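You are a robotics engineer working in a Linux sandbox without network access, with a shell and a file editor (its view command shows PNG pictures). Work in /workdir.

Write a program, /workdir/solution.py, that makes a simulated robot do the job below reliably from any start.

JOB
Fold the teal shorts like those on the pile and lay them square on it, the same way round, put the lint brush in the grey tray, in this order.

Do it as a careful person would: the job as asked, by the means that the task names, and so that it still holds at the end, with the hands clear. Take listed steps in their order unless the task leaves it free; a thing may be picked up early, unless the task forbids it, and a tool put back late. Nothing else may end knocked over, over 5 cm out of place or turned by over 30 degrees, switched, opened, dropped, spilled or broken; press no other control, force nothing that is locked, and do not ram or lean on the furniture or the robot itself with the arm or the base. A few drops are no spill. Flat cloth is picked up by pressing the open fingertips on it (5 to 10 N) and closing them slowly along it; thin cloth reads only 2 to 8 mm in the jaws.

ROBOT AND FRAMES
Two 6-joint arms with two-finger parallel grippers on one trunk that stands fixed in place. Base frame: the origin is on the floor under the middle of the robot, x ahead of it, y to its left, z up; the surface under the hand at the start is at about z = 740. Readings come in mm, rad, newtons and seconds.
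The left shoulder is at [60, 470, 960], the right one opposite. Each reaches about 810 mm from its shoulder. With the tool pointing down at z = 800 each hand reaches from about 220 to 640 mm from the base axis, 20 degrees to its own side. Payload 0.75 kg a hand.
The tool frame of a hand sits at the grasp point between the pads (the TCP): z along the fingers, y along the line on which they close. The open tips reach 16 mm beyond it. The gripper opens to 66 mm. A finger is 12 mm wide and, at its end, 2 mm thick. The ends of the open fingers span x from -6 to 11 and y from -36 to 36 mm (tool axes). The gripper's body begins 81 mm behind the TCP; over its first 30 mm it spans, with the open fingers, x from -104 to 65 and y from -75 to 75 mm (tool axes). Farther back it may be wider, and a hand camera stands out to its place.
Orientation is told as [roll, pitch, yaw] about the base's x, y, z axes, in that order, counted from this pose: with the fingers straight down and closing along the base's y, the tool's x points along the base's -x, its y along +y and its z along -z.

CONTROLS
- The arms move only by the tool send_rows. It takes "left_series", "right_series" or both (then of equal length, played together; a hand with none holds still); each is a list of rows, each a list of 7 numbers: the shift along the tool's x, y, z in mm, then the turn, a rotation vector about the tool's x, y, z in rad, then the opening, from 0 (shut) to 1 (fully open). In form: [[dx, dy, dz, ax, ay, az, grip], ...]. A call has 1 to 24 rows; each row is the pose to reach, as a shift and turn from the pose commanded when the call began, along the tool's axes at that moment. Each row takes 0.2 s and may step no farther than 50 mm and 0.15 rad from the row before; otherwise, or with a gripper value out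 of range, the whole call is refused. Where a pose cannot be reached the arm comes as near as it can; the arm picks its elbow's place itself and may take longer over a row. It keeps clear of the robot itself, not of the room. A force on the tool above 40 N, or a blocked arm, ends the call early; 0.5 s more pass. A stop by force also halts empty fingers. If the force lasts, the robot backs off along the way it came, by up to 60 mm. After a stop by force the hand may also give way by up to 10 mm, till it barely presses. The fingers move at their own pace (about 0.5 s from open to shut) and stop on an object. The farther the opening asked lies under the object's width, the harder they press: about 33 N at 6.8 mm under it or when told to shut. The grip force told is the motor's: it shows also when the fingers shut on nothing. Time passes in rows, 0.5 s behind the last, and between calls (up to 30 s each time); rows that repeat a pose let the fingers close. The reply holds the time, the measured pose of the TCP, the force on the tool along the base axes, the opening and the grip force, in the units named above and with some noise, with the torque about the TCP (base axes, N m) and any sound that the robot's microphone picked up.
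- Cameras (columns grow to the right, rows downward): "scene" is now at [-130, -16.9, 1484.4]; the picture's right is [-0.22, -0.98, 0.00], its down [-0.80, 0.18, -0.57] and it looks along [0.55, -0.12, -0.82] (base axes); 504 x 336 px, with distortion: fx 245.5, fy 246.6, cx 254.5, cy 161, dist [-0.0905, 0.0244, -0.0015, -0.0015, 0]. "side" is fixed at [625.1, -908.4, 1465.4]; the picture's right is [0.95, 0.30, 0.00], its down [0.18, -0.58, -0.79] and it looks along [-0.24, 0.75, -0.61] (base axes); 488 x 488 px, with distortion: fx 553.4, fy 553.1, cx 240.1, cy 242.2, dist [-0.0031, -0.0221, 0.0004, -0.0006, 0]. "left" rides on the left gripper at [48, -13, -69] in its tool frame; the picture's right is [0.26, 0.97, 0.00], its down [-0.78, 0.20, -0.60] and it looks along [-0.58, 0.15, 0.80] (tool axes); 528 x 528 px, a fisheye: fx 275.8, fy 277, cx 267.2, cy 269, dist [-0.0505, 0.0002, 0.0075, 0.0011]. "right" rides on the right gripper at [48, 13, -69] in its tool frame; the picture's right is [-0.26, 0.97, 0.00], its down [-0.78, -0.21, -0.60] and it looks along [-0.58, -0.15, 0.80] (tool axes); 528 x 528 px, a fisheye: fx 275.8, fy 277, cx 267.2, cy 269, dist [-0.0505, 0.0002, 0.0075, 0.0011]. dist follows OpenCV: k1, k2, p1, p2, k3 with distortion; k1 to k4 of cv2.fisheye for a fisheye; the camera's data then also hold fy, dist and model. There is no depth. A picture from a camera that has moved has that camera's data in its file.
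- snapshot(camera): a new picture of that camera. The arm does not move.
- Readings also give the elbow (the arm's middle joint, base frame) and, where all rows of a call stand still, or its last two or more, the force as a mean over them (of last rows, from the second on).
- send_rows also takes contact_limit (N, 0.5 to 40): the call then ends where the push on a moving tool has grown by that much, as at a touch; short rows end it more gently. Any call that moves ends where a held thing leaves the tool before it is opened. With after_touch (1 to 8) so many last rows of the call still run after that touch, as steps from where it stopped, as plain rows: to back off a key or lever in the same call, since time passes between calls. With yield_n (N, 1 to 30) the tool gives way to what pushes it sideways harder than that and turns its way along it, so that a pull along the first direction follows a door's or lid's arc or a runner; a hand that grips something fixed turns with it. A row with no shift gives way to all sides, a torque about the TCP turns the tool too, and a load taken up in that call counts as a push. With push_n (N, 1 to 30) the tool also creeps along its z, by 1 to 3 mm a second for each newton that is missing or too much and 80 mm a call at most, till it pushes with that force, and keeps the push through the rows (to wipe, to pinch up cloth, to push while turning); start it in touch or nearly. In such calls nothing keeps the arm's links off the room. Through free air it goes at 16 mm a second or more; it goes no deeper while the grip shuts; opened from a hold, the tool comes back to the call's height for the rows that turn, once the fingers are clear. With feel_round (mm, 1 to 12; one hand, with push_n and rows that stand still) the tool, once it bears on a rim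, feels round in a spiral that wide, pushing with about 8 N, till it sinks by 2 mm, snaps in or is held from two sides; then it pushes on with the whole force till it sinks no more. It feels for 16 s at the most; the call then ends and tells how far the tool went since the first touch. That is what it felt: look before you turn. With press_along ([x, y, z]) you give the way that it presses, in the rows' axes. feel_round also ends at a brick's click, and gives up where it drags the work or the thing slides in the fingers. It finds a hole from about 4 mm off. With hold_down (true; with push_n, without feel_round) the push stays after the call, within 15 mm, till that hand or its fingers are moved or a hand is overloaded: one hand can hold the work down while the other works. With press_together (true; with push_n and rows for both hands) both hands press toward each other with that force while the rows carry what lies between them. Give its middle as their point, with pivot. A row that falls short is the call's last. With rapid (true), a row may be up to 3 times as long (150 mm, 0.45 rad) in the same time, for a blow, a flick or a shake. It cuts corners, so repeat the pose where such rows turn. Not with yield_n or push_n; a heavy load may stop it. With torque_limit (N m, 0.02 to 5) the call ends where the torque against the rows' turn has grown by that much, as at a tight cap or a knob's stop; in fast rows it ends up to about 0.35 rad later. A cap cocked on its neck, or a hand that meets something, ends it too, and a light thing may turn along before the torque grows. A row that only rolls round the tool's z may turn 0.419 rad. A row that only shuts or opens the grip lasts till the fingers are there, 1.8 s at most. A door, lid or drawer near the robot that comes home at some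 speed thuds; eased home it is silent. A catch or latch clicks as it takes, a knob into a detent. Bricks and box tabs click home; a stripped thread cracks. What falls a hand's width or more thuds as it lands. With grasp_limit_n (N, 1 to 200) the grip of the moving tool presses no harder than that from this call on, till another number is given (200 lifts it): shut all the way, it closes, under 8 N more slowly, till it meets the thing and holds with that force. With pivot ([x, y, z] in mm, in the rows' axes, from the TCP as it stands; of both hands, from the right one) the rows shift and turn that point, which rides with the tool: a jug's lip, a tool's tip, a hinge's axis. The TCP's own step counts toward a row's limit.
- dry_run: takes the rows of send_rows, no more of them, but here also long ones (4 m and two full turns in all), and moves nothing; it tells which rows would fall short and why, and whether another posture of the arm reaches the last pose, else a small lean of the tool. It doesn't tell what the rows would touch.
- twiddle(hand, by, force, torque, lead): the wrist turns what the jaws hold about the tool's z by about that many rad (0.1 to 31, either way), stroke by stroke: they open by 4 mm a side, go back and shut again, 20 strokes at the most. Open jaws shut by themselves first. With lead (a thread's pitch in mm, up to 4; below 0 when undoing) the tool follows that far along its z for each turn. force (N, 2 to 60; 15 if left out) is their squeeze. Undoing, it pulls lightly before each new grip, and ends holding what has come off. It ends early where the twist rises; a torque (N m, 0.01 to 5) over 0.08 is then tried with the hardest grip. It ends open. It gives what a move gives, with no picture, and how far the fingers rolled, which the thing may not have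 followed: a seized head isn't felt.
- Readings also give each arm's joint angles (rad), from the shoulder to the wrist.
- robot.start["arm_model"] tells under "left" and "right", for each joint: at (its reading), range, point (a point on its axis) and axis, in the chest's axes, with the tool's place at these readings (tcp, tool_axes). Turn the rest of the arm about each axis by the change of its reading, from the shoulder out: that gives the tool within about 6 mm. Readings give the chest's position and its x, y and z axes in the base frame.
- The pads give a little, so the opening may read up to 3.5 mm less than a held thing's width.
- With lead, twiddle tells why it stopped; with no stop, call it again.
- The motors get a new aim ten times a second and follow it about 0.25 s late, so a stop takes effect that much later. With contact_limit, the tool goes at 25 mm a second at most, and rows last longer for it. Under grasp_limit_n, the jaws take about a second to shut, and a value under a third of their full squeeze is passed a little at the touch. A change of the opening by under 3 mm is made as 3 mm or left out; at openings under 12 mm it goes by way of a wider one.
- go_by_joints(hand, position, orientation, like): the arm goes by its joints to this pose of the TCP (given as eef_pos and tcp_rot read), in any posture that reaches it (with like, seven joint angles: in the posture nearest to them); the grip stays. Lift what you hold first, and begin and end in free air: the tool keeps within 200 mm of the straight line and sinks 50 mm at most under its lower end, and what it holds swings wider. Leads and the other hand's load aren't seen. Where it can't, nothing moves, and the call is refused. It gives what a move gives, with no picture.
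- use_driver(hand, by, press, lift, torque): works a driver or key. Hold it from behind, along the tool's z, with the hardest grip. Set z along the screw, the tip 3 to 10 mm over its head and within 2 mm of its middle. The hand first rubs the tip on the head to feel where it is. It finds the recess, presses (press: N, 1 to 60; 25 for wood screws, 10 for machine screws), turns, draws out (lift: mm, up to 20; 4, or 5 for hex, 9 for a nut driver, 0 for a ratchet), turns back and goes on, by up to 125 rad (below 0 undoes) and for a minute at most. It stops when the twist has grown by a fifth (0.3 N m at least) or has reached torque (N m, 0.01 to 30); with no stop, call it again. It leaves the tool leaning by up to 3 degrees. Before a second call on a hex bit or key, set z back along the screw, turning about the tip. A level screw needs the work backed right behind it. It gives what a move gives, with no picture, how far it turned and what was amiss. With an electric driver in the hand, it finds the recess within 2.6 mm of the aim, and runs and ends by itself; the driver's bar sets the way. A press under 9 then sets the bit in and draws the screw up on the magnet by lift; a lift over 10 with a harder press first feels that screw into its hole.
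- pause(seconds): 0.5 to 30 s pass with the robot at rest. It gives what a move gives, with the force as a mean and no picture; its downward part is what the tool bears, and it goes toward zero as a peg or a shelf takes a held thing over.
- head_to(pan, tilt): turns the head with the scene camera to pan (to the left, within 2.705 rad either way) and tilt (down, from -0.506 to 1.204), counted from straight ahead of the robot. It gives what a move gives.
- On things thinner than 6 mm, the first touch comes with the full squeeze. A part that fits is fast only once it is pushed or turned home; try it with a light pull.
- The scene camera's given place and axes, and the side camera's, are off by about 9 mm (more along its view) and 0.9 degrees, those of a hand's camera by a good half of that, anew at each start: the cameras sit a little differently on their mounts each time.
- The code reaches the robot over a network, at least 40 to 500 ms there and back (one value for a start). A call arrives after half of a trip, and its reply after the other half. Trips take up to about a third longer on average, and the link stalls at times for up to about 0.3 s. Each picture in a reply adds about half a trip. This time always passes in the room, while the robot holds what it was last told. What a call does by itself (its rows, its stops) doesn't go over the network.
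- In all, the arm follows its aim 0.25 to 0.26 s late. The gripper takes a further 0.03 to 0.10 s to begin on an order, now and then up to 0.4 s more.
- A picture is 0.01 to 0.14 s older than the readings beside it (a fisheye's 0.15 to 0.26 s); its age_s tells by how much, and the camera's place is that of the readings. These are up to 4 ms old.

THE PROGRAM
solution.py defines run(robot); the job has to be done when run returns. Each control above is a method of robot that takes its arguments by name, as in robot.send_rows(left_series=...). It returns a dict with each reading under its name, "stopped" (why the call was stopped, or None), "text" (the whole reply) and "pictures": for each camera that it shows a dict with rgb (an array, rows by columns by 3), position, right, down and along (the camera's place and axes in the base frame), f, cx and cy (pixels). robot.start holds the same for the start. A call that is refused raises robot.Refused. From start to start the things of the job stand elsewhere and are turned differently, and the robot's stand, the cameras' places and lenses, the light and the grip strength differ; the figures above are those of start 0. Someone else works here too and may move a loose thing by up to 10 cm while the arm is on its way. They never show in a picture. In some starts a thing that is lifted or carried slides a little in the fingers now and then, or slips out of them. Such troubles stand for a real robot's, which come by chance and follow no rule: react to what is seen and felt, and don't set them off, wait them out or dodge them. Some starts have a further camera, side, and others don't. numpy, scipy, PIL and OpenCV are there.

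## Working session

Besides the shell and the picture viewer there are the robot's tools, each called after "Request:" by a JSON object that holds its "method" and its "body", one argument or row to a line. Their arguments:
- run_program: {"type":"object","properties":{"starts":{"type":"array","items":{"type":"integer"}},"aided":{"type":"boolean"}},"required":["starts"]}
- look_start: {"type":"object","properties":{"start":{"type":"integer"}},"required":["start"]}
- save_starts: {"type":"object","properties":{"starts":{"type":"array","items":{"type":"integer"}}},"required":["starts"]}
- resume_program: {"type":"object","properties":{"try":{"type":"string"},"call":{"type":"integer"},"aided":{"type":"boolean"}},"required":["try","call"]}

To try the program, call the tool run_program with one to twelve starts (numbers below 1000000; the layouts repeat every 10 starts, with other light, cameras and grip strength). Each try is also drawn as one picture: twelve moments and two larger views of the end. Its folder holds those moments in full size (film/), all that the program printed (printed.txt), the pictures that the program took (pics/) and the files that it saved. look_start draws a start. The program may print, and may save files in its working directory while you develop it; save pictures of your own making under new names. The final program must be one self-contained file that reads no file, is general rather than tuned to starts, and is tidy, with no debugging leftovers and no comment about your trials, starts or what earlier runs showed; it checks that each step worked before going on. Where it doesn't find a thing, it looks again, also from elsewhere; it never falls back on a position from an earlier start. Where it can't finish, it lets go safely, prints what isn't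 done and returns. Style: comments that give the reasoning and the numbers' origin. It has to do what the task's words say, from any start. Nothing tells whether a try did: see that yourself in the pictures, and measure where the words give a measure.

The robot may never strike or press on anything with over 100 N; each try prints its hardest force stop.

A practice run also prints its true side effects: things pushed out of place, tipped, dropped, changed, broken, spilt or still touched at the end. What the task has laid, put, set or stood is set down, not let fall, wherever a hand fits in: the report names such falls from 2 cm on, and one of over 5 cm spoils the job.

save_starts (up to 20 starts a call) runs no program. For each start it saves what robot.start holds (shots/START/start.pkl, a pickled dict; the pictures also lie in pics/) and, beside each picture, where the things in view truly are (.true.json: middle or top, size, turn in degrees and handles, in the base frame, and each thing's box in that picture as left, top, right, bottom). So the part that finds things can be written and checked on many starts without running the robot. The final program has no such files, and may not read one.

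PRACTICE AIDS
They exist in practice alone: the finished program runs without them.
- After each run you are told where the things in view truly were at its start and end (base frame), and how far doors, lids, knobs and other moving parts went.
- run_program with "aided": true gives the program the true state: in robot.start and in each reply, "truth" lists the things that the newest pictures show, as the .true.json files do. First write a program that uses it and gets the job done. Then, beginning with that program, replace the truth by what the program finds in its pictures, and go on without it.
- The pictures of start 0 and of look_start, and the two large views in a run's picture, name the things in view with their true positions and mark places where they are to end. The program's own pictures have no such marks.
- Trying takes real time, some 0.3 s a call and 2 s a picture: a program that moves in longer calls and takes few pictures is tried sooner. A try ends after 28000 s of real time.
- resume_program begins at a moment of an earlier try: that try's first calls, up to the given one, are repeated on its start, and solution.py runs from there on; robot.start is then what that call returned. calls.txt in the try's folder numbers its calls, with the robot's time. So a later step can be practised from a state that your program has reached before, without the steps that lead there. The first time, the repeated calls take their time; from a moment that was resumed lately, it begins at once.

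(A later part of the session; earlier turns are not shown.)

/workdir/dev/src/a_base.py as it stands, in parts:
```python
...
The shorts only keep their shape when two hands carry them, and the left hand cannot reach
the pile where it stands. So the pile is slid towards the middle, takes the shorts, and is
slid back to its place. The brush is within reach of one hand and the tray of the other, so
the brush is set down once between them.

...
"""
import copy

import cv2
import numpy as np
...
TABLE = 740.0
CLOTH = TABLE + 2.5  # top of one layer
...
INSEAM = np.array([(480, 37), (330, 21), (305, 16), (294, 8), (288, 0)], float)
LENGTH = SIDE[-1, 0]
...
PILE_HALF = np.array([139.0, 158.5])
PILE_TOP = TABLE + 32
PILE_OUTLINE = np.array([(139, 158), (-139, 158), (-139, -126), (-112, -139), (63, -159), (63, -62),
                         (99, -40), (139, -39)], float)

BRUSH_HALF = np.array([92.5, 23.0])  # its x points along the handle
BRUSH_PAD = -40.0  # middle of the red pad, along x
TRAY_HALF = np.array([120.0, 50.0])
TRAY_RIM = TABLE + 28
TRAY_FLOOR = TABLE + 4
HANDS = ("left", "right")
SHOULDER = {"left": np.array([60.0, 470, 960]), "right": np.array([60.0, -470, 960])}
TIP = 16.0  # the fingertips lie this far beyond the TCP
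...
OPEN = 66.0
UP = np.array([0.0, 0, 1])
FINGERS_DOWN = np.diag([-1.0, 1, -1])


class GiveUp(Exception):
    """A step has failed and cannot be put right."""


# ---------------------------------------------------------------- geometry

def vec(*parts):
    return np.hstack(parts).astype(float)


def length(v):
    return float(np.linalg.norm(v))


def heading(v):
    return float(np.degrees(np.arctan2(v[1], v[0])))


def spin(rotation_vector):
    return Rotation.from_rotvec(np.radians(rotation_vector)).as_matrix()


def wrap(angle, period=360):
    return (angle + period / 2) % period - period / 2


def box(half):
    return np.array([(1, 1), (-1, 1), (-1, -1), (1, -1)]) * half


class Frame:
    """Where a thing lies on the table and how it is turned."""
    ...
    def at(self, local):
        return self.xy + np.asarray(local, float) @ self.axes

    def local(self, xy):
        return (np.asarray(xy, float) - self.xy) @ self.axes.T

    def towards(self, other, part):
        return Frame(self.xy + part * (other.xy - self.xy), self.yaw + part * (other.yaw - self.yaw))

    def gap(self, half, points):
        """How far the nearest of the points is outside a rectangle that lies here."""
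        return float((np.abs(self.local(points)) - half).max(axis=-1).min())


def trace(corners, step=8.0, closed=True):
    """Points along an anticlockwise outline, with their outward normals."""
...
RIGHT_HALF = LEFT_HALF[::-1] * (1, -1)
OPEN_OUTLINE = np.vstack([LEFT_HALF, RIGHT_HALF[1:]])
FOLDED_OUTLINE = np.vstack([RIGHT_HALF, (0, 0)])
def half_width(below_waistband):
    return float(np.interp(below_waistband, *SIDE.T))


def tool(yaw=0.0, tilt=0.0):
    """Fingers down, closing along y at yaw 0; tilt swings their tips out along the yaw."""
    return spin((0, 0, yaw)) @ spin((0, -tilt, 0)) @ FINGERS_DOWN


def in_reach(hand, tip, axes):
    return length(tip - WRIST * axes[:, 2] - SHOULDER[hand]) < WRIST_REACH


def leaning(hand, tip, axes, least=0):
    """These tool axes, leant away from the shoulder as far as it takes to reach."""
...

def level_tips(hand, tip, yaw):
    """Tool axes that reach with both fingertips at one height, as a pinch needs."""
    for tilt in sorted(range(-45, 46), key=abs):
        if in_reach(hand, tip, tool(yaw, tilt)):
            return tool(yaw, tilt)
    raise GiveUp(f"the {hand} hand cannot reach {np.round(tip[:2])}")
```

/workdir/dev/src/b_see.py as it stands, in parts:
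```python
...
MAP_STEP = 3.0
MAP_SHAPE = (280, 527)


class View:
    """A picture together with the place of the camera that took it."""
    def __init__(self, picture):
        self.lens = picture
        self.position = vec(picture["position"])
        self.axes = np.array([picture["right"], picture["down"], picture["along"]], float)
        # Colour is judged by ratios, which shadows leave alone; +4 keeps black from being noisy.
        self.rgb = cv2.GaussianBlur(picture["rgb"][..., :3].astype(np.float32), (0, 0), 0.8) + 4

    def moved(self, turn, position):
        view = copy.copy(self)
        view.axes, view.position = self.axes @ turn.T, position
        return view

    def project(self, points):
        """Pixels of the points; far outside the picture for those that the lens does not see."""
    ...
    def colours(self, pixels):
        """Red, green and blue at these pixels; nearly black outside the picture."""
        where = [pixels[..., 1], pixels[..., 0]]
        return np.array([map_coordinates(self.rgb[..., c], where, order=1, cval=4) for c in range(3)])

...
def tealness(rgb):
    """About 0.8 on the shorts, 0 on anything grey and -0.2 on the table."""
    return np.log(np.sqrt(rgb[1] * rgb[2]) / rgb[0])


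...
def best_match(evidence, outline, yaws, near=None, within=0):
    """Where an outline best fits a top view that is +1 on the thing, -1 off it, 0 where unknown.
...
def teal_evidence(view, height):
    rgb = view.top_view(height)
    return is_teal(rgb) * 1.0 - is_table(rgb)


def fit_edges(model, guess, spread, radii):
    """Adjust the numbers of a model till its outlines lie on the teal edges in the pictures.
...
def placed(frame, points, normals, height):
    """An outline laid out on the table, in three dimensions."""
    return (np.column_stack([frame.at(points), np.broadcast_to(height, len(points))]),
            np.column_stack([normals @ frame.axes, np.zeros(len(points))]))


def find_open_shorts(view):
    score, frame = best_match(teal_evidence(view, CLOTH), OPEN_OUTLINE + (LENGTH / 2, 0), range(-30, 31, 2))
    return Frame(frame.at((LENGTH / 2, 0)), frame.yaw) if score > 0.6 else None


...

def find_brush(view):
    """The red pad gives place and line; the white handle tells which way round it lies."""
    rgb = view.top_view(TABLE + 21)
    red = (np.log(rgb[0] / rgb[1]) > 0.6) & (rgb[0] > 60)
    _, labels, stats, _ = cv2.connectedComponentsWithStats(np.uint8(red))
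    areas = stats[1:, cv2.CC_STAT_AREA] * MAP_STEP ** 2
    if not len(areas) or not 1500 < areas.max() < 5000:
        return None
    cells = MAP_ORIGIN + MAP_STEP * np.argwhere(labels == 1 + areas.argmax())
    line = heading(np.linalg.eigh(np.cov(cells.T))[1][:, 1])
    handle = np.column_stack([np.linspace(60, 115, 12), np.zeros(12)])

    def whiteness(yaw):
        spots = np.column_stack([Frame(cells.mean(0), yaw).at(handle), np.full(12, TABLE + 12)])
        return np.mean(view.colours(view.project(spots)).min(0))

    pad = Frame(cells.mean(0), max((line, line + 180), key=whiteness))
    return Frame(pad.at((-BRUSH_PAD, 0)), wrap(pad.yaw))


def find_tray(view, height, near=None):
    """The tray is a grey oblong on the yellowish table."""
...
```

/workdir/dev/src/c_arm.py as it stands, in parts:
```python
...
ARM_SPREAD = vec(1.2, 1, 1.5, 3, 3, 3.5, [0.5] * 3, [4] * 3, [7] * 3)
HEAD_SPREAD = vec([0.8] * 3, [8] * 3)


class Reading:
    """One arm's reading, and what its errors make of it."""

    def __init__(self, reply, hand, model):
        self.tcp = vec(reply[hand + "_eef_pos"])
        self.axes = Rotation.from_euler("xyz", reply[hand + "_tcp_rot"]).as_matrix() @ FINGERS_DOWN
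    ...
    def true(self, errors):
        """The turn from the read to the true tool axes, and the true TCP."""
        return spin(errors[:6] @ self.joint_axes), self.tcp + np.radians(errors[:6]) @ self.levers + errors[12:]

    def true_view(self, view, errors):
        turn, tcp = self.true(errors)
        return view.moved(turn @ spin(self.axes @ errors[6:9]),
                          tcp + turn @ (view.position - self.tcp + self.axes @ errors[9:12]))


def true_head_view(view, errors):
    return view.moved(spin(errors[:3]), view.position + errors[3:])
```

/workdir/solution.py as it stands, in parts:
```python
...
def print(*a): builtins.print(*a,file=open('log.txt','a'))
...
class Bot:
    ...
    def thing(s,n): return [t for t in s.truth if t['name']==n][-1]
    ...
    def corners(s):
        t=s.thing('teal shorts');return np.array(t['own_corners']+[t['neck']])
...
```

View /workdir/dev/m.png

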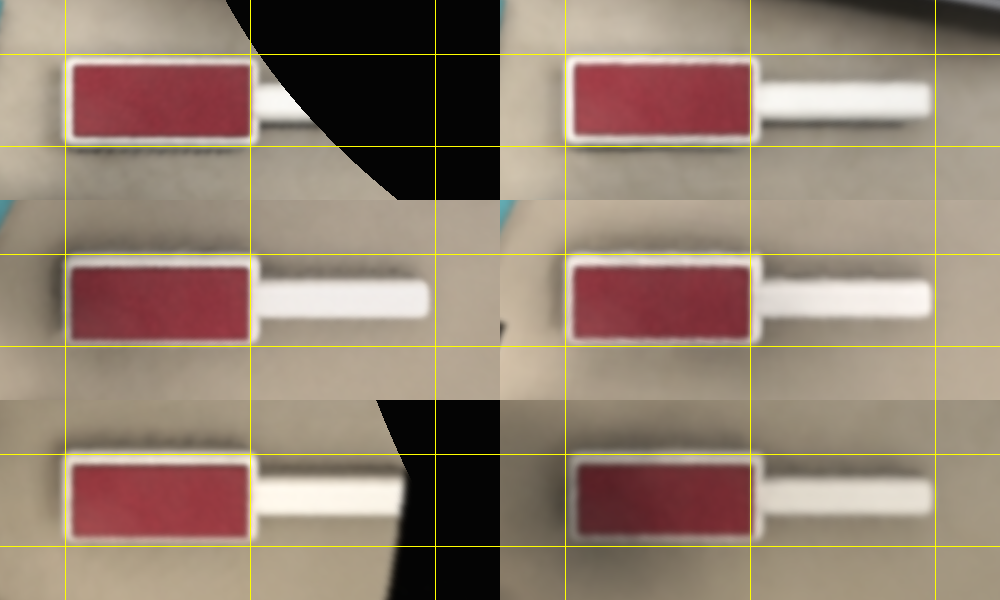

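```bash
cd /workdir/dev; python3 - <<'E'
import re
p='src/a_base.py';s=open(p).read()
s=s.replace("import copy\n","import copy\nfrom collections import namedtuple\n")
s=s.replace('''PILE_OUTLINE = np.array([(139, 158), (-139, 158), (-139, -126), (-112, -139), (63, -159), (63, -62),
                         (99, -40), (139, -39)], float)
''','''PILE_OUTLINE = np.array([(139, 158), (-139, 158), (-139, -126), (-112, -139), (63, -159), (63, -62),
                         (99, -40), (139, -39)], float)
LOWER_PAIR = ((-6, 5.5), -3)  # the lower pair's shift and turn against the upper one
CREASE = 280.0  # below the waistband: gives the pile's depth of 278
''')
s=s.replace("BRUSH_PAD = -40.0  # middle of the red pad, along x\n","BRUSH_PAD = -44.5  # middle of the red pad, along x\nBRUSH_NECK = 20.0  # the handle, just clear of the head\n")
s=s.replace('''FINGERS_DOWN = np.diag([-1.0, 1, -1])
''','''FINGERS_DOWN = np.diag([-1.0, 1, -1])
# Corners of the gripper's body from the fingertips, in tool axes. The arm will not bring them
# nearer to its own stand than STAND_X.
BODY = np.array([(x, y, -97.0) for x in (-104, 65) for y in (-75, 75)])
STAND_X = 172.0
''')
s=s.replace('''class GiveUp(Exception):
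    """A step has failed and cannot be put right."""
''','''class GiveUp(Exception):
    """A step has failed."""


class Stopped(GiveUp):
    """A move was cut short: by force, or because something left the fingers."""
''')
s=s.replace('''def level_tips(hand, tip, yaw):
    """Tool axes that reach with both fingertips at one height, as a pinch needs."""
    for tilt in sorted(range(-45, 46), key=abs):
        if in_reach(hand, tip, tool(yaw, tilt)):
            return tool(yaw, tilt)
    raise GiveUp(f"the {hand} hand cannot reach {np.round(tip[:2])}")
''','''def least_tilt(hand, *places):
    """The least tilt that reaches all these (tip, yaw); it leaves both fingertips at one height."""
    for tilt in sorted(range(-45, 46), key=abs):
        if all(in_reach(hand, tip, tool(yaw, tilt)) for tip, yaw in places):
            return tilt
    raise GiveUp(f"a place is out of the {hand} hand's reach")


def level_tips(hand, tip, yaw):
    return tool(yaw, least_tilt(hand, (tip, yaw)))
''')
open(p,'w').write(s)

p='src/b_see.py';s=open(p).read()
s=s.replace('''        self.rgb = cv2.GaussianBlur(picture["rgb"][..., :3].astype(np.float32), (0, 0), 0.8) + 4
''','''        self.rgb = cv2.GaussianBlur(picture["rgb"][..., :3].astype(np.float32), (0, 0), 0.8) + 4
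        # Each camera has its own cast and exposure: scale them so that the table is always alike.
        grid = np.mgrid[250:850:15, -650:650:15].reshape(2, -1).T
        rgb = self.colours(self.project(np.column_stack([grid, np.full(len(grid), TABLE)])))
        table = rgb[:, (np.abs(tealness(rgb) + 0.15) < 0.3) & (rgb[1] > 75)]
        if table.size > 60:
            self.rgb *= TABLE_COLOUR / np.median(table, axis=1)
''')
s=s.replace('''MAP_SHAPE = (280, 527)
''','''MAP_SHAPE = (280, 527)
TABLE_COLOUR = np.array([160, 145, 120], np.float32)
''')
a=s.index('def find_open_shorts');b=s.index('def find_brush')
s=s[:a]+'''def find_shorts(view, outline, least_score=0.6):
    score, frame = best_match(teal_evidence(view, CLOTH), outline + (LENGTH / 2, 0), range(-30, 31, 2))
    return Frame(frame.at((LENGTH / 2, 0)), frame.yaw) if score > least_score else None


def fit_right_half(view, guess, radii):
    """The half that stays on the table, by its hem, side seam and waistband."""
    points, normals = trace(np.vstack([RIGHT_HALF[3:], (0, -60)]), closed=False)
    numbers, _ = fit_edges(lambda n: [(view, *placed(Frame(n[:2], n[2]), points, normals, CLOTH))],
                           vec(guess.xy, guess.yaw), vec(30, 30, 5), radii)
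    return Frame(numbers[:2], numbers[2])


def fit_fold(view, shorts):
    """How far the fold lies left of the middle seam, at the waistband and at the crotch."""
    part = np.linspace(0.05, 0.95, 30)

    def model(numbers):
        points = np.column_stack([-INSEAM[-1, 0] * part, np.interp(part, (0, 1), numbers)])
        return [(view, *placed(shorts, points, np.tile((0.0, 1), (len(part), 1)), CLOTH + 4))]

    numbers, (on_edge,) = fit_edges(model, (10, 10), vec(60, 60), (14, 6, 3))
    return numbers if on_edge.sum() >= 10 else None


def find_folded_shorts(view):
    """The shorts folded once: the lower half's place, and the fold's offsets from its seam."""
    shorts = find_shorts(view, FOLDED_OUTLINE)
    if shorts is None:
        return None
    shorts = fit_right_half(view, shorts, (6, 3, 2))
    offsets = fit_fold(view, shorts)
    return None if offsets is None else (shorts, offsets)


def find_pile(view, top=PILE_TOP, near=None):
    score, frame = best_match(teal_evidence(view, (TABLE + top) / 2), PILE_OUTLINE, range(-45, 55, 3), near, 200)
    if score < 0.55:
        return None
    points, normals = trace(PILE_OUTLINE)
    # Sides that face the camera show the foot of the lower pair, the others the pile's top.
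    facing = ((view.position[:2] - frame.at(points)) * (normals @ frame.axes)).sum(1) > 0
    points[facing] = Frame(*LOWER_PAIR).at(points[facing])
    heights = np.where(facing, TABLE + 2, top - 2)
    numbers, _ = fit_edges(lambda n: [(view, *placed(Frame(n[:2], n[2]), points, normals, heights))],
                           vec(frame.xy, frame.yaw), vec(30, 30, 10), (6, 3, 2))
    return Frame(numbers[:2], numbers[2])


'''+s[b:]
open(p,'w').write(s)
E
cat >> src/c_arm.py <<'E'


# Where a hand is to go and how wide it is to open (mm); what is left out stays as it is.
Goal = namedtuple("Goal", "tip axes opening", defaults=(None, None, None))


class Rig:
    """The robot, addressed in true places: its readings, put right by the errors found."""

    def __init__(self, robot):
        self.robot = robot
        self.reply = robot.start
        self.errors = {hand: np.zeros(len(ARM_SPREAD)) for hand in HANDS}
        self.head_errors = np.zeros(len(HEAD_SPREAD))
        self.opening = dict.fromkeys(HANDS, OPEN)

    def reading(self, hand):
        return Reading(self.reply, hand, self.robot.start["arm_model"][hand])

    def now(self, hand):
        reading = self.reading(hand)
        turn, tcp = reading.true(self.errors[hand])
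        axes = turn @ reading.axes
        return Goal(tcp + TIP * axes[:, 2], axes, self.opening[hand])

    def tip(self, hand):
        return self.now(hand).tip

    def width(self, hand):
        return self.reply[hand + "_width"]

    def squeeze(self, hand):
        return self.reply[hand + "_finger_force"]

    def picture(self, camera):
        if camera in HANDS:  # these pictures are up to 0.26 s old, so the arm must have come to rest
            self.reply = self.robot.pause(seconds=0.5)
        return View(self.robot.snapshot(camera=camera)["pictures"][camera])

    def look(self, camera="scene"):
        view = self.picture(camera)
        if camera in HANDS:
            return self.reading(camera).true_view(view, self.errors[camera])
        return true_head_view(view, self.head_errors)

    def go(self, goals, pace=45, least_rows=1, push=None):
        """Move the hands together through their goals, in straight lines at `pace` mm a row.

        Rows count from where the hand is read to be, so each call also makes up for the sag
        and friction that the last one left.
        """
        goals = {hand: path if isinstance(path, list) else [path] for hand, path in goals.items()}
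        paths = {hand: [self.now(hand)] for hand in goals}
        for stage in zip(*goals.values()):
            legs = {hand: (path[-1], Goal(*(old if new is None else new for old, new in zip(path[-1], goal))))
                    for (hand, path), goal in zip(paths.items(), stage)}
            turns = {hand: Rotation.from_matrix(a.axes.T @ b.axes).as_rotvec() for hand, (a, b) in legs.items()}
            # 0.14 rad a row is just under the limit of 0.15.
            count = int(np.ceil(max(least_rows, *(length(b.tip - a.tip) / pace for a, b in legs.values()),
                                    *(length(turn) / 0.14 for turn in turns.values()))))
            for hand, (a, b) in legs.items():
                paths[hand] += [Goal(a.tip + part * (b.tip - a.tip), a.axes @ spin(np.degrees(part * turns[hand])),
                                     a.opening + part * (b.opening - a.opening))
                                for part in np.arange(1, count + 1) / count]
        for first in range(0, len(next(iter(paths.values()))) - 1, 24):
            self.send({hand: path[first:first + 25] for hand, path in paths.items()}, push)

    def send(self, paths, push):
        arguments = {}
        for hand, (start, *path) in paths.items():
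            # The errors turn the tool, but hardly the way that it moves: shifts use the read axes.
            read_axes = self.reading(hand).true(self.errors[hand])[0].T @ start.axes
            arguments[hand + "_series"] = [
                vec((goal.tip - start.tip - TIP * (goal.axes - start.axes)[:, 2]) @ read_axes,
                    Rotation.from_matrix(start.axes.T @ goal.axes).as_rotvec(),
                    np.clip(goal.opening / OPEN, 0, 1)).tolist() for goal in path]
            self.opening[hand] = path[-1].opening
            if push:
                arguments.update(push_n=push, press_along=(-UP @ read_axes).tolist())
        self.reply = self.robot.send_rows(**arguments)
        if self.reply["stopped"]:
            raise Stopped(self.reply["stopped"])

    def settle(self, goals, within=2.5, **options):
        """Go, and go again while the soft joints leave a hand short of its goal."""
        for _ in range(3):
            self.go(goals, least_rows=2, **options)
            if all(length(self.tip(hand) - goal.tip) < within for hand, goal in goals.items()):
                break

    def shift(self, hands, by, **options):
        self.go({hand: Goal(self.tip(hand) + by) for hand in hands}, **options)

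    def park(self, hands=HANDS):
        """Up and out to the side, clear of everything and out of the head's view of the table."""
        self.go({hand: [Goal(vec(self.tip(hand)[:2], max(self.tip(hand)[2], TABLE + 130))),
                        Goal(vec(290, SHOULDER[hand][1] * 1.25, 1010), FINGERS_DOWN, OPEN)] for hand in hands})

    def hover(self, goals, height):
        self.go({hand: goal._replace(tip=goal.tip + height * UP) for hand, goal in goals.items()})

    def press(self, goals, force):
        """Set the open fingertips on a surface from just above it and press them on."""
        self.hover(goals, 16)
        self.settle({hand: goal._replace(tip=goal.tip + 9 * UP) for hand, goal in goals.items()})
        self.go({hand: Goal(vec(self.tip(hand)[:2], goal.tip[2] - 2)) for hand, goal in goals.items()}, least_rows=3)
        for _ in range(5):  # the push builds up slowly: wait till the tips sink no more
            before = {hand: self.tip(hand)[2] for hand in goals}
            self.go(dict.fromkeys(goals, Goal()), least_rows=4, push=force)
            if all(abs(self.tip(hand)[2] - before[hand]) < 1 and before[hand] < goal.tip[2] + 10
                   for hand, goal in goals.items()):
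                break

    def shut(self, hands):
        """Fingers that rub on something can stall at a weak grip; shutting anew brings the full one."""
        self.go(dict.fromkeys(hands, Goal(opening=0)))
        for _ in range(3):
            weak = [hand for hand in hands if self.squeeze(hand) < 15]  # a full grip reads 20 N or more
            if not weak:
                break
            self.go(dict.fromkeys(weak, Goal(opening=3.3)))
            self.go(dict.fromkeys(weak, Goal(opening=0)))

    def holds_cloth(self, hand):
        return self.width(hand) >= 1.2  # cloth reads 2 mm or more, empty fingers 0


def search(rig, what, find):
    """Look for a thing; if it is not seen, look again with the hands away and the head turned."""
    found = find(rig.look())
    if found is None:
        rig.park([hand for hand in HANDS if rig.opening[hand] > 0] or HANDS)
        for pan in (0.3, -0.3, 0):
            rig.reply = rig.robot.head_to(pan=pan, tilt=HEAD_TILT)
            found = found or find(rig.look())
    if found is None:
        raise GiveUp(f"cannot see {what}")
    return found


def calibrate(rig):
    """Find the errors of both arms and of the head, and with them the shorts' place.

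    The flat shorts have a known outline, so they serve as the target: all cameras must agree
    on it. The hands look from the kinds of posture in which they will work.
    """
    rig.reply = rig.robot.head_to(pan=0, tilt=HEAD_TILT)
    rig.park()
    shorts = search(rig, "the shorts", lambda view: find_shorts(view, OPEN_OUTLINE))
    head, shots = rig.picture("scene"), []
    for stands in zip(*LOOKOUTS.values()):
        goals = {}
        for hand, (x, y, z, yaw, lean) in zip(HANDS, stands):
            tip = vec(x, shorts.xy[1] + y, z)
            goals[hand] = Goal(tip, leaning(hand, tip, tool(yaw), lean))
        rig.go(goals)
        shots += [(hand, rig.picture(hand), rig.reading(hand)) for hand in HANDS]
    points, normals = trace(OPEN_OUTLINE)

    def unpack(numbers):
        place, head_errors, *arm_errors = np.split(numbers, [3, 9, 9 + len(ARM_SPREAD)])
        return Frame(place[:2], place[2]), head_errors, dict(zip(HANDS, arm_errors))

    def model(numbers):
        frame, head_errors, errors = unpack(numbers)
        views = [true_head_view(head, head_errors)]
        views += [reading.true_view(view, errors[hand]) for hand, view, reading in shots]
        outline = placed(frame, points, normals, CLOTH)
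        return [(view, *outline) for view in views]

    spread = vec(30, 30, 3, HEAD_SPREAD, ARM_SPREAD, ARM_SPREAD)
    # 6 degrees of error are 30 pixels; the search narrows as the fit improves.
    numbers, on_edge = fit_edges(model, vec(shorts.xy, shorts.yaw, 0 * spread[3:]), spread, (36, 24, 12, 6, 3))
    if np.median([found.mean() for found in on_edge]) < 0.2:
        raise GiveUp("the cameras do not agree on the shorts' outline")
    shorts, rig.head_errors, rig.errors = unpack(numbers)
    return shorts

E
python3 - <<'E'
p='/workdir/dev/src/c_arm.py';s=open(p).read()
s=s.replace('''HEAD_SPREAD = vec([0.8] * 3, [8] * 3)
''','''HEAD_SPREAD = vec([0.8] * 3, [8] * 3)
HEAD_TILT = 0.9  # rad; shows the whole table
# From where the hands look at the shorts: x, y from their middle seam, z, yaw and lean.
LOOKOUTS = {"left": [(300, 280, 930, 0, 0), (420, 200, 950, -90, 10), (520, 120, 1000, -90, 30),
                     (400, 40, 900, 0, 30), (330, 330, 980, -45, 0)],
            "right": [(330, -330, 930, 60, 0), (430, -300, 950, 90, 10), (560, -330, 1000, 90, 20),
                      (330, -400, 980, 0, 0), (440, -100, 900, 20, 35)]}
''')
open(p,'w').write(s)
E
cat > src/d_job.py <<'E'

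# ---------------------------------------------------------------- folding

HEM_GRIP = 460.0  # below the waistband: where the left hand takes the side seam
SIDE_GRIP = 265.0  # and where the right hand does
FOLD_BULGE = -3.0  # a fold uses up cloth, so a true one shows just right of the middle seam


def on_cloth(shorts, below_waistband, left_of_seam, height=CLOTH):
    return vec(shorts.at((-below_waistband, left_of_seam)), height)


def pinch(rig, goals):
    """Pinch up flat cloth with these hands and lift it a little."""
    rig.hover(goals, 60)
    for _ in range(4):
        rig.press(goals, 6)
        rig.shut(goals)
        try:
            rig.shift(goals, 28 * UP, least_rows=3)
        except Stopped:
            pass  # the widths tell which hand is empty
        goals = {hand: goal for hand, goal in goals.items() if not rig.holds_cloth(hand)}
        if not goals:
            return
        rig.go({hand: Goal(opening=goal.opening) for hand, goal in goals.items()})
    raise GiveUp("the fingers get no hold of the cloth")


def reaching_over(tip, least=30):
    return Goal(tip, leaning("left", tip, FINGERS_DOWN, least))


def take_hem_corner(rig, shorts, tray):
    """The left hand lifts its corner. Returns the shorts' place and how far out it holds them."""
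    # With the outer finger just off the cloth, no strip is left to turn over. That finger needs
    # 18 mm of room from the tray.
    grip = half_width(HEM_GRIP) - 3
    while grip > 280 and tray.gap(TRAY_HALF, on_cloth(shorts, HEM_GRIP, grip + 21)[:2]) < 18:
        grip -= 2
    # Tilted inwards, the gripper's body keeps off the stand.
    pinch(rig, {"left": Goal(on_cloth(shorts, HEM_GRIP, grip), tool(shorts.yaw, -12), 42)})
    # Closing, the inner finger drags its cloth to the middle, or to the edge if that is nearer.
    held = min(grip, half_width(HEM_GRIP) - 20)
    for _ in range(3):
        # The left hand reaches 750 mm at table height. A pull brings the shorts about two
        # thirds of its length nearer.
        short = length(on_cloth(shorts, HEM_GRIP, -held)[:2] - SHOULDER["left"][:2]) - 750
        if short < 8:
            break
        rig.go({"left": Goal(vec(rig.tip("left")[:2], TABLE + 70))}, pace=20)
        rig.shift(["left"], vec(8, 1.3 * short + 5, 0), pace=15)
        view = rig.look()
        shorts = fit_right_half(view, find_shorts(view, OPEN_OUTLINE, 0.3) or shorts, (10, 5, 3, 2))
    return shorts, held


def take_side_seam(rig, shorts, edge):
    """The right hand comes in from the side, one finger under the lifted edge and one over it."""
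    deepest = on_cloth(shorts, SIDE_GRIP, edge + 30, TABLE + 36)
    for direction in range(80, 0, -2):
        axes = spin((0, 0, direction)) @ spin((0, -50, 0)) @ tool(-90)
        axes = axes if axes[0, 0] < 0 else axes @ spin((0, 0, 180))  # the camera on the far side
        if in_reach("right", deepest, axes):
            break
    # The lower fingertip passes 9 mm over the lower layer, which it must not rake along.
    height = CLOTH + 9 + OPEN / 2 * abs(axes[2, 1])
    rig.go({"right": [Goal(on_cloth(shorts, SIDE_GRIP, edge - 110, TABLE + 120), axes, OPEN),
                      Goal(on_cloth(shorts, SIDE_GRIP, edge - 80, height + 15))]})
    for depth in (30, 50, 70):
        rig.settle({"right": Goal(on_cloth(shorts, SIDE_GRIP, edge - 60, height), axes, OPEN)}, within=4)
        for along in (edge - 15, edge + depth):
            rig.go({"right": Goal(on_cloth(shorts, SIDE_GRIP, along, height), axes)}, pace=20)
        rig.go({"right": Goal(rig.tip("right") + (0, -5, 5), opening=0)}, least_rows=4)
        rig.shut(["right"])
        if rig.holds_cloth("right"):
            return
        rig.go({"right": Goal(opening=OPEN)})
    raise GiveUp("the right hand gets no hold of the side seam")


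def check_hold(rig):
    if not all(rig.holds_cloth(hand) for hand in HANDS):
        raise GiveUp("the shorts slipped out of the fingers")


def fold_lengthwise(rig, shorts, tray):
    """Left half onto right half.

    Only the left hand reaches the left side, and only the right hand the right end of the
    waistband. So the left one turns the half up by its hem corner, and the right one takes
    the side seam in the air.
    """
    rig.park(["right"])
    shorts, held = take_hem_corner(rig, shorts, tray)
    rig.go({"left": [reaching_over(on_cloth(shorts, HEM_GRIP - 15, held - 40, TABLE + 55), 0),
                     reaching_over(on_cloth(shorts, HEM_GRIP - 25, 100, TABLE + 75), 0),
                     reaching_over(on_cloth(shorts, HEM_GRIP - 10, -70, TABLE + 100))]}, pace=25)
    shorts = fit_right_half(rig.look(), shorts, (8, 4, 2))
    # The shorts are narrower at the second grip, and the edge there lags by as much.
    take_side_seam(rig, shorts, -55 + held - half_width(SIDE_GRIP))

    side = vec(-SIDE_GRIP, 25 - half_width(SIDE_GRIP))  # the fingers hold about 25 mm from the edge

    def carry(hem_short, side_short, hem_height, side_height):
        rig.go({"left": reaching_over(on_cloth(shorts, HEM_GRIP, hem_short - held, TABLE + hem_height)),
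                "right": Goal(vec(shorts.at(side + (0, side_short)), TABLE + side_height))}, pace=20)
        check_hold(rig)

    carry(140, 140, 100, 90)
    carry(55, 55, 80, 70)
    carry(20, 30, 45, 34)
    side[1] += 30
    for _ in range(3):
        # The upper layer mirrors the lower one in the fold. So its edge is short by twice the
        # fold's offset, and a slant of the fold shifts it along by twice the slant times the width.
        offsets = fit_fold(rig.look(), shorts)
        if offsets is None:
            break
        offsets -= FOLD_BULGE
        slant = (offsets[1] - offsets[0]) / INSEAM[-1, 0]
        step = vec(np.clip(0.6 * 2 * slant * half_width(SIDE_GRIP), -12, 12), -0.8 * 2 * offsets.mean())
        if length(step) < 4:
            break
        side = shorts.local(rig.tip("right")[:2]) + np.clip(step, -35, 15)
        carry(0, 0, 35, 24)
    rig.go({"left": Goal(opening=36), "right": Goal(opening=16)})
    rig.go({"left": [Goal(rig.tip("left") + by) for by in ((0, -10, 25), (0, 20, 90))],
            "right": [Goal(rig.tip("right") + by) for by in ((0, -35, 20), (0, -60, 80))]}, pace=15)
    rig.park()


# ---------------------------------------------------------------- bringing shorts and pile together

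GRIPS = (-24.0, -256.0)  # left of the middle seam: where the two hands hold the crease
HANG = CREASE - 22  # the cloth that hangs below the fingertips; the rest is between the fingers


def plan_meeting(pile, shorts, brush, tray):
    """The nearest place for the pile that both hands reach, and a place for the shorts beside it."""
    pile_edge, tray_edge = trace(box(PILE_HALF))[0], trace(box(TRAY_HALF))[0]
    brush_edge = brush.at(trace(box(BRUSH_HALF))[0])
    shorts_edge = trace(FOLDED_OUTLINE)[0]
    brush_room = min(20, pile.gap(PILE_HALF, brush_edge) - 2)
    # The shorts go left as far as the tray and the right hand's reach allow.
    beside = shorts
    for y in np.arange(shorts.xy[1], 290, 5):
        if tray.gap(TRAY_HALF, Frame((shorts.xy[0], y), 0).at(shorts_edge)) < 18:
            break
        beside = Frame((shorts.xy[0], y), 0)
    places = [Frame((x, y), yaw) for x in range(420, 660, 10) for y in range(-400, -80, 10) for yaw in range(-10, 41, 5)]
    for place in sorted(places, key=lambda p: length(p.xy - pile.xy) + 4 * abs(p.yaw - pile.yaw)):
        far, near = place.at([(PILE_HALF[0] + 15, PILE_HALF[1] + GRIPS[0]), (-PILE_HALF[0], PILE_HALF[1] + GRIPS[0])])
        # 715 mm is the left hand's reach at the height from which the shorts hang free.
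        if (length(far - SHOULDER["left"][:2]) < 715 and near[0] > STAND_X + 95
                and place.gap(PILE_HALF, beside.at(shorts_edge)) > 25
                and all(pile.towards(place, part).gap(PILE_HALF, brush_edge) > brush_room
                        for part in np.linspace(0.2, 1, 5))):
            while place.gap(PILE_HALF, beside.at(shorts_edge - (0, 5))) > 45 and beside.xy[1] > shorts.xy[1]:
                beside = Frame(beside.xy - (0, 5), 0)
            return place, beside
    raise GiveUp("there is no room to bring the pile within reach of both hands")


def drag(rig, hand, thing, target, spot, height, yaw):
    """Slide a flat thing by pressing on a spot of it; the two fingertips also turn it."""
    start, end, turn = vec(thing.at(spot), height), vec(target.at(spot), height), target.yaw - thing.yaw
    tilt = least_tilt(hand, (start, yaw), (end, yaw + turn))
    goal = {hand: Goal(start, tool(yaw, tilt), OPEN)}
    rig.hover(goal, 70)
    rig.press(goal, 5)
    end[2] = rig.tip(hand)[2]
    rig.settle({hand: Goal(end, tool(yaw + turn, tilt))}, within=4, pace=10, push=5)
    rig.park([hand])


def slide_shorts(rig, shorts, target):
    # Pulled at its left edge and level with its centre of mass, the piece stays flat and straight.
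    if length(target.xy - shorts.xy) > 10:
        drag(rig, "left", shorts, target, (-255, -45), CLOTH + 3, -90)


def slide_pile(rig, pile, target, top, within):
    """Slide the pile till it is within so many mm of the target, at its middle and its corners."""
    for _ in range(5):
        way = target.xy - pile.xy
        if length(way) < within and abs(target.yaw - pile.yaw) < within / 3:
            break
        # Pulled ahead of its middle it follows like a cart; a small shift is made at the middle.
        spot = pile.local(pile.xy + way * min(0.5, 50 / max(length(way), 1)))
        drag(rig, "right", pile, target, spot, top, heading((pile.xy + target.xy) / 2 - SHOULDER["right"][:2]))
        expected = target.xy
        pile = search(rig, "the pile", lambda view: find_pile(view, top, expected))
    return pile


def lay_on_pile(rig, shorts, offsets, pile):
    """Lift the shorts at the crease, so that they fold as they hang, and lay them out on the pile."""
    extra = max(0.0, offsets.max())  # the piece is this much wider than those on the pile
    sides = dict(zip(HANDS, (1, -1)))
    spots = {hand: on_cloth(shorts, CREASE, across, CLOTH + 3) for hand, across in zip(HANDS, GRIPS + np.array([offsets[1], 0]))}
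    pinch(rig, {hand: Goal(spots[hand], level_tips(hand, spots[hand], shorts.yaw - 90 * sides[hand]), 46)
                for hand in HANDS})
    held = {hand: shorts.local(rig.tip(hand)[:2])[1] for hand in HANDS}
    crease = Frame(shorts.at((-CREASE, 0)), shorts.yaw)

    def carry(stages, pace):
        """Each stage: the frame of the crease at the middle seam, its height and both hands' lean."""
        goals = {hand: [] for hand in HANDS}
        for frame, height, leans in stages:
            for hand, lean in zip(HANDS, leans):
                tip = vec(frame.at((0, held[hand])), height)
                goals[hand].append(Goal(tip, leaning(hand, tip, tool(frame.yaw - 90 * sides[hand]), lean)))
        rig.go(goals, pace=pace)
        check_hold(rig)

    def over(back):
        return Frame(pile.at((PILE_HALF[0] - back, PILE_HALF[1] - extra / 2)), pile.yaw)

    free = PILE_TOP + HANG + 30
    carry([(crease, TABLE + 160, (10, 10)), (crease.towards(over(-15), 0.1), free, (25, 25))], 25)
    carry([(crease.towards(over(-15), 0.55), free + 5, (35, 25)), (over(-15), free - 5, (45, 25))], 20)
    # The waistband touches down just beyond the far edge. Coming back and down at 45 degrees lays
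    # the cloth without slack, with the legs under it, and the last pull draws it into place.
    carry([(over(back), PILE_TOP + height, (40, 20)) for back, height in ((-15, HANG + 10), (15, HANG - 10), (115, 160))], 15)
    carry([(over(back), PILE_TOP + height, (35, 10)) for back, height in ((195, 80), (245, 30))], 15)
    for _ in range(2):
        carry([(over(HANG + 2), PILE_TOP + 16, (35, 10))], 15)
    rig.go(dict.fromkeys(HANDS, Goal(opening=36)))
    rig.shift(HANDS, vec(vec(-25, 0) @ pile.axes, 70), pace=20)
    rig.park()


# ---------------------------------------------------------------- the brush

HANDOVER = (340.0, 0.0)  # both hands reach this with their fingers straight down


def brush_goals(hand, places):
    """Hand poses for the brush at each (place, floor), all with the same grip on its handle."""
    tips = [vec(place.at((BRUSH_NECK, 0)), floor + 5) for place, floor in places]
    yaws = places[0][0].yaw + np.array([wrap(place.yaw - places[0][0].yaw) for place, _ in places])
    # Of the two ways to hold it, the one that twists the wrist less from the line of the arm.
    lines = np.array([heading(tip - SHOULDER[hand]) for tip in tips])
    yaws += min(range(-360, 361, 180), key=lambda flip: np.abs(yaws + flip - lines).max())
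    leans = [(roll, tilt) for roll in range(-20, 21, 2) for tilt in range(-40, 41, 2)]
    for roll, tilt in sorted(leans, key=lambda lean: 2 * abs(lean[0]) + abs(lean[1])):
        axes = [tool(yaw, tilt) @ spin((roll, 0, 0)) for yaw in yaws]
        if all(in_reach(hand, tip + 45 * UP, a) and (tip + BODY @ a.T)[:, 0].min() > STAND_X for tip, a in zip(tips, axes)):
            return [Goal(tip, a, 50) for tip, a in zip(tips, axes)]
    return None


def lies_in(tray, brush):
    return tray.gap(TRAY_HALF, brush.at(BRUSH_HALF * (0.9, 0))) < 0 and tray.gap(TRAY_HALF, brush.at(BRUSH_HALF * (-0.9, 0))) < 0


def carry_brush(rig, hand, brush, target, floor):
    """Take the brush by its handle and set it down at the target."""
    for _ in range(3):  # it may be moved while the hand is on its way, so look again from close by
        goals = brush_goals(hand, [(brush, TABLE), (target, floor)])
        if goals is None:
            raise GiveUp("the brush is out of reach")
        rig.hover({hand: goals[0]}, 130)
        rig.hover({hand: goals[0]}, 70)
        seen = find_brush(rig.look(hand))
        if seen is None:
            return
        moved, brush = length(seen.xy - brush.xy) > 12, seen
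        if not moved:
            break
    take, put = brush_goals(hand, [(brush, TABLE), (target, floor)]) or goals
    rig.settle({hand: take._replace(tip=take.tip + 30 * UP)})
    rig.settle({hand: take}, pace=15)
    rig.shut([hand])
    if 10 < rig.width(hand) < 26:  # the handle is 18 mm wide
        # 45 mm clears the tray's rim by a finger's width.
        rig.go({hand: [Goal(take.tip + 45 * UP), Goal(put.tip + 41 * UP, put.axes)]}, pace=20)
        if floor != TABLE:
            tray = find_tray(rig.look(), TRAY_RIM - 14, target.xy)
            if tray is not None and length(tray.xy - target.xy) > 12:
                turn = wrap(tray.yaw - target.yaw, 180)
                put = Goal(vec(Frame(tray.xy, target.yaw + turn).at((BRUSH_NECK, 0)), put.tip[2]), spin((0, 0, turn)) @ put.axes)
        rig.settle({hand: Goal(put.tip + 41 * UP, put.axes)}, pace=20)
        rig.settle({hand: Goal(put.tip, put.axes)}, pace=10)
    rig.go({hand: Goal(opening=36)}, least_rows=2)
    rig.shift([hand], 60 * UP, pace=20)


def put_brush_in_tray(rig):
    """Go by where the brush lies now, till it lies in the tray; that also mends a slip."""
    for _ in range(8):
        brush = search(rig, "the brush", find_brush)
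        tray = search(rig, "the tray", lambda view: find_tray(view, TRAY_RIM - 14))
        if lies_in(tray, brush):
            return
        hand = "left" if tray.xy[1] > 0 else "right"
        target, floor = Frame(tray.xy, brush.yaw + wrap(tray.yaw - brush.yaw, 180)), TRAY_FLOOR
        if length(brush.xy - SHOULDER[hand][:2]) > 620:
            hand = "right" if hand == "left" else "left"
            target, floor = Frame(HANDOVER, 180), TABLE
        try:
            carry_brush(rig, hand, brush, target, floor)
        except Stopped:
            let_go(rig)
        rig.park([hand])
    raise GiveUp("the brush does not come to lie in the tray")


# ---------------------------------------------------------------- the job

def let_go(rig):
    """Lower whatever is still held till it is near the table, open and withdraw."""
    for hand in HANDS:
        try:
            if rig.opening[hand] == 0 and rig.holds_cloth(hand):
                rig.go({hand: Goal(vec(rig.tip(hand)[:2], min(rig.tip(hand)[2], PILE_TOP + 20)))}, pace=15)
        except Stopped:
            pass
    rig.go({hand: Goal(opening=max(36, rig.opening[hand])) for hand in HANDS})
    rig.park()


def fold_and_stack(rig):
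    shorts = calibrate(rig)
    rig.park()
    tray = search(rig, "the tray", lambda view: find_tray(view, TRAY_RIM - 14))
    fold_lengthwise(rig, shorts, tray)

    shorts, _ = search(rig, "the folded shorts", find_folded_shorts)
    home = search(rig, "the pile", lambda view: find_pile(view, near=(550, -450)))
    brush = search(rig, "the brush", find_brush)
    tray = search(rig, "the tray", lambda view: find_tray(view, TRAY_RIM - 14))
    meeting, beside = plan_meeting(home, shorts, brush, tray)
    slide_shorts(rig, shorts, beside)
    pile = slide_pile(rig, home, meeting, PILE_TOP, 15)
    shorts, offsets = search(rig, "the folded shorts", find_folded_shorts)
    lay_on_pile(rig, shorts, offsets, pile)
    top = PILE_TOP + 14
    pile = search(rig, "the pile", lambda view: find_pile(view, top, meeting.xy))
    slide_pile(rig, pile, home, top, 10)


def run(robot):
    rig = Rig(robot)
    try:
        fold_and_stack(rig)
    except GiveUp as trouble:
        print(f"Not done: the shorts are not on the pile ({trouble}).")
        let_go(rig)
    try:
        put_brush_in_tray(rig)
    except GiveUp as trouble:
        print(f"Not done: the brush is not in the tray ({trouble}).")
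        let_go(rig)
E
cat > src/z_dev.py <<'E'


# ================= DEV ONLY =================
import builtins, pickle, traceback, time
np.set_printoptions(precision=1,suppress=True,linewidth=220)
def log(*a): builtins.print(*a,file=open('log.txt','a'))
DEV={'shots':[],'rig':None,'truth':{},'step':''}
def fmt(x):
    if isinstance(x,Frame): return f'F({x.xy[0]:.0f},{x.xy[1]:.0f},{x.yaw:.1f})'
    if isinstance(x,(tuple,list)): return '('+','.join(map(fmt,x))+')'
    if isinstance(x,(np.ndarray,)): return str(x)
    if isinstance(x,(float,int)): return f'{x:.1f}'
    if isinstance(x,str) or x is None: return str(x)
    return ''
def truth_line(T):
    o=[]
    for t in T:
        if t['name']=='teal shorts': o.append(f"SH {np.int32(t['own_corners']).tolist()} n{np.int32(t['neck']).tolist()} top{t['top_z']:.0f}".replace(', ',','))
        if t['name']=='folded teal shorts': o.append(f"P({t['centre'][0]:.0f},{t['centre'][1]:.0f},{t['yaw']+90:.0f})")
        if t['name']=='lint brush': o.append(f"B({t['centre'][0]:.0f},{t['centre'][1]:.0f},{t['centre'][2]:.0f},{t['yaw']:.0f},t{t['tilt']})")
        if t['name']=='grey tray': o.append(f"T({t['centre'][0]:.0f},{t['centre'][1]:.0f},{t['yaw']+90:.0f})")
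    return ' '.join(o)
class Spy:
    def __init__(s,r): s.r=r
    def __getattr__(s,n): return getattr(s.r,n)
    def snapshot(s,camera):
        o=s.r.snapshot(camera=camera);rig=DEV['rig']
        DEV['shots'].append((camera,{k:v for k,v in o['pictures'][camera].items() if k!='rgb'},{**{k:v for k,v in rig.reply.items() if k not in('pictures','text')},'truth':o.get('truth'),'step':DEV['step'],'errors':rig.errors,'head_errors':rig.head_errors}))
        pickle.dump(DEV['shots'],open('shots.pkl','wb'))
        l=truth_line(o.get('truth') or [])
        if camera=='scene' and l!=DEV.get('last'): log('   #%d'%(len(DEV['shots'])-1),l);DEV['last']=l
        return o
_init=Rig.__init__
def _i(s,robot): _init(s,Spy(robot));DEV['rig']=s
Rig.__init__=_i
_send=Rig.send
def _s(s,paths,push):
    try: _send(s,paths,push)
    finally:
        L=s.reply
        for h,p in paths.items(): log(f"      [{L['t']:.1f}]",h[0],len(p)-1,'P' if push else '',s.tip(h),'e',s.tip(h)-p[-1].tip,'F',vec(L[h+'_contact_force']),'w',L[h+'_width'],L[h+'_finger_force'],(L['stopped'] or '')[:90])
Rig.send=_s
def side():
    if 'side' in DEV['rig'].robot.start['pictures']: DEV['rig'].robot.snapshot('side')
def _wrap(name,pics=0):
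    f=globals()[name]
    def g(*a,**k):
        old=DEV['step'];quiet=name.startswith(('fi','plan'))
        if not quiet: DEV['step']=name;log('>',name,*map(fmt,a))
        try: r=f(*a,**k)
        except Exception as e: log('!',name,repr(e));raise
        else:
            log('<',name,fmt(r))
            if pics: side()
            if pics>1: DEV['rig'].look()
            return r
        finally: DEV['step']=old
    globals()[name]=g
for n in 'calibrate fit_right_half fit_fold find_pile find_brush find_tray plan_meeting pinch take_hem_corner slide_pile drag put_brush_in_tray carry_brush let_go'.split(): _wrap(n)
for n in 'take_side_seam fold_lengthwise lay_on_pile slide_shorts'.split(): _wrap(n,2)
_hold=check_hold
def check_hold(rig):
    if DEV['step']=='lay_on_pile': side();rig.look()
    _hold(rig)
_run=run
def run(robot):
    t=time.time()
    try: _run(robot)
    except Exception: log(traceback.format_exc());raise
    rig=DEV['rig'];p=[q for q in DEV['shots'] if q[0]=='scene'][-1][2]['truth']
    pile=find_pile(rig.look(),PILE_TOP+14,near=(550,-450))
    if pile:
        tip=vec(pile.at((-30,0)),1000);rig.go({'right':Goal(tip,leaning('right',tip,tool(pile.yaw),0))});rig.look('right');rig.park()
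    log('END',time.time()-t)
E
cat > build.sh <<'E'
cd /workdir/dev; cat src/a_base.py src/b_see.py src/c_arm.py src/d_job.py > final.py
if [ "$1" = dev ]; then cat final.py src/z_dev.py $2 > ../solution.py; else cp final.py ../solution.py; fi
python3 -m py_compile ../solution.py; wc -l final.py
E
sh build.sh dev
```

```text
978 final.py
```

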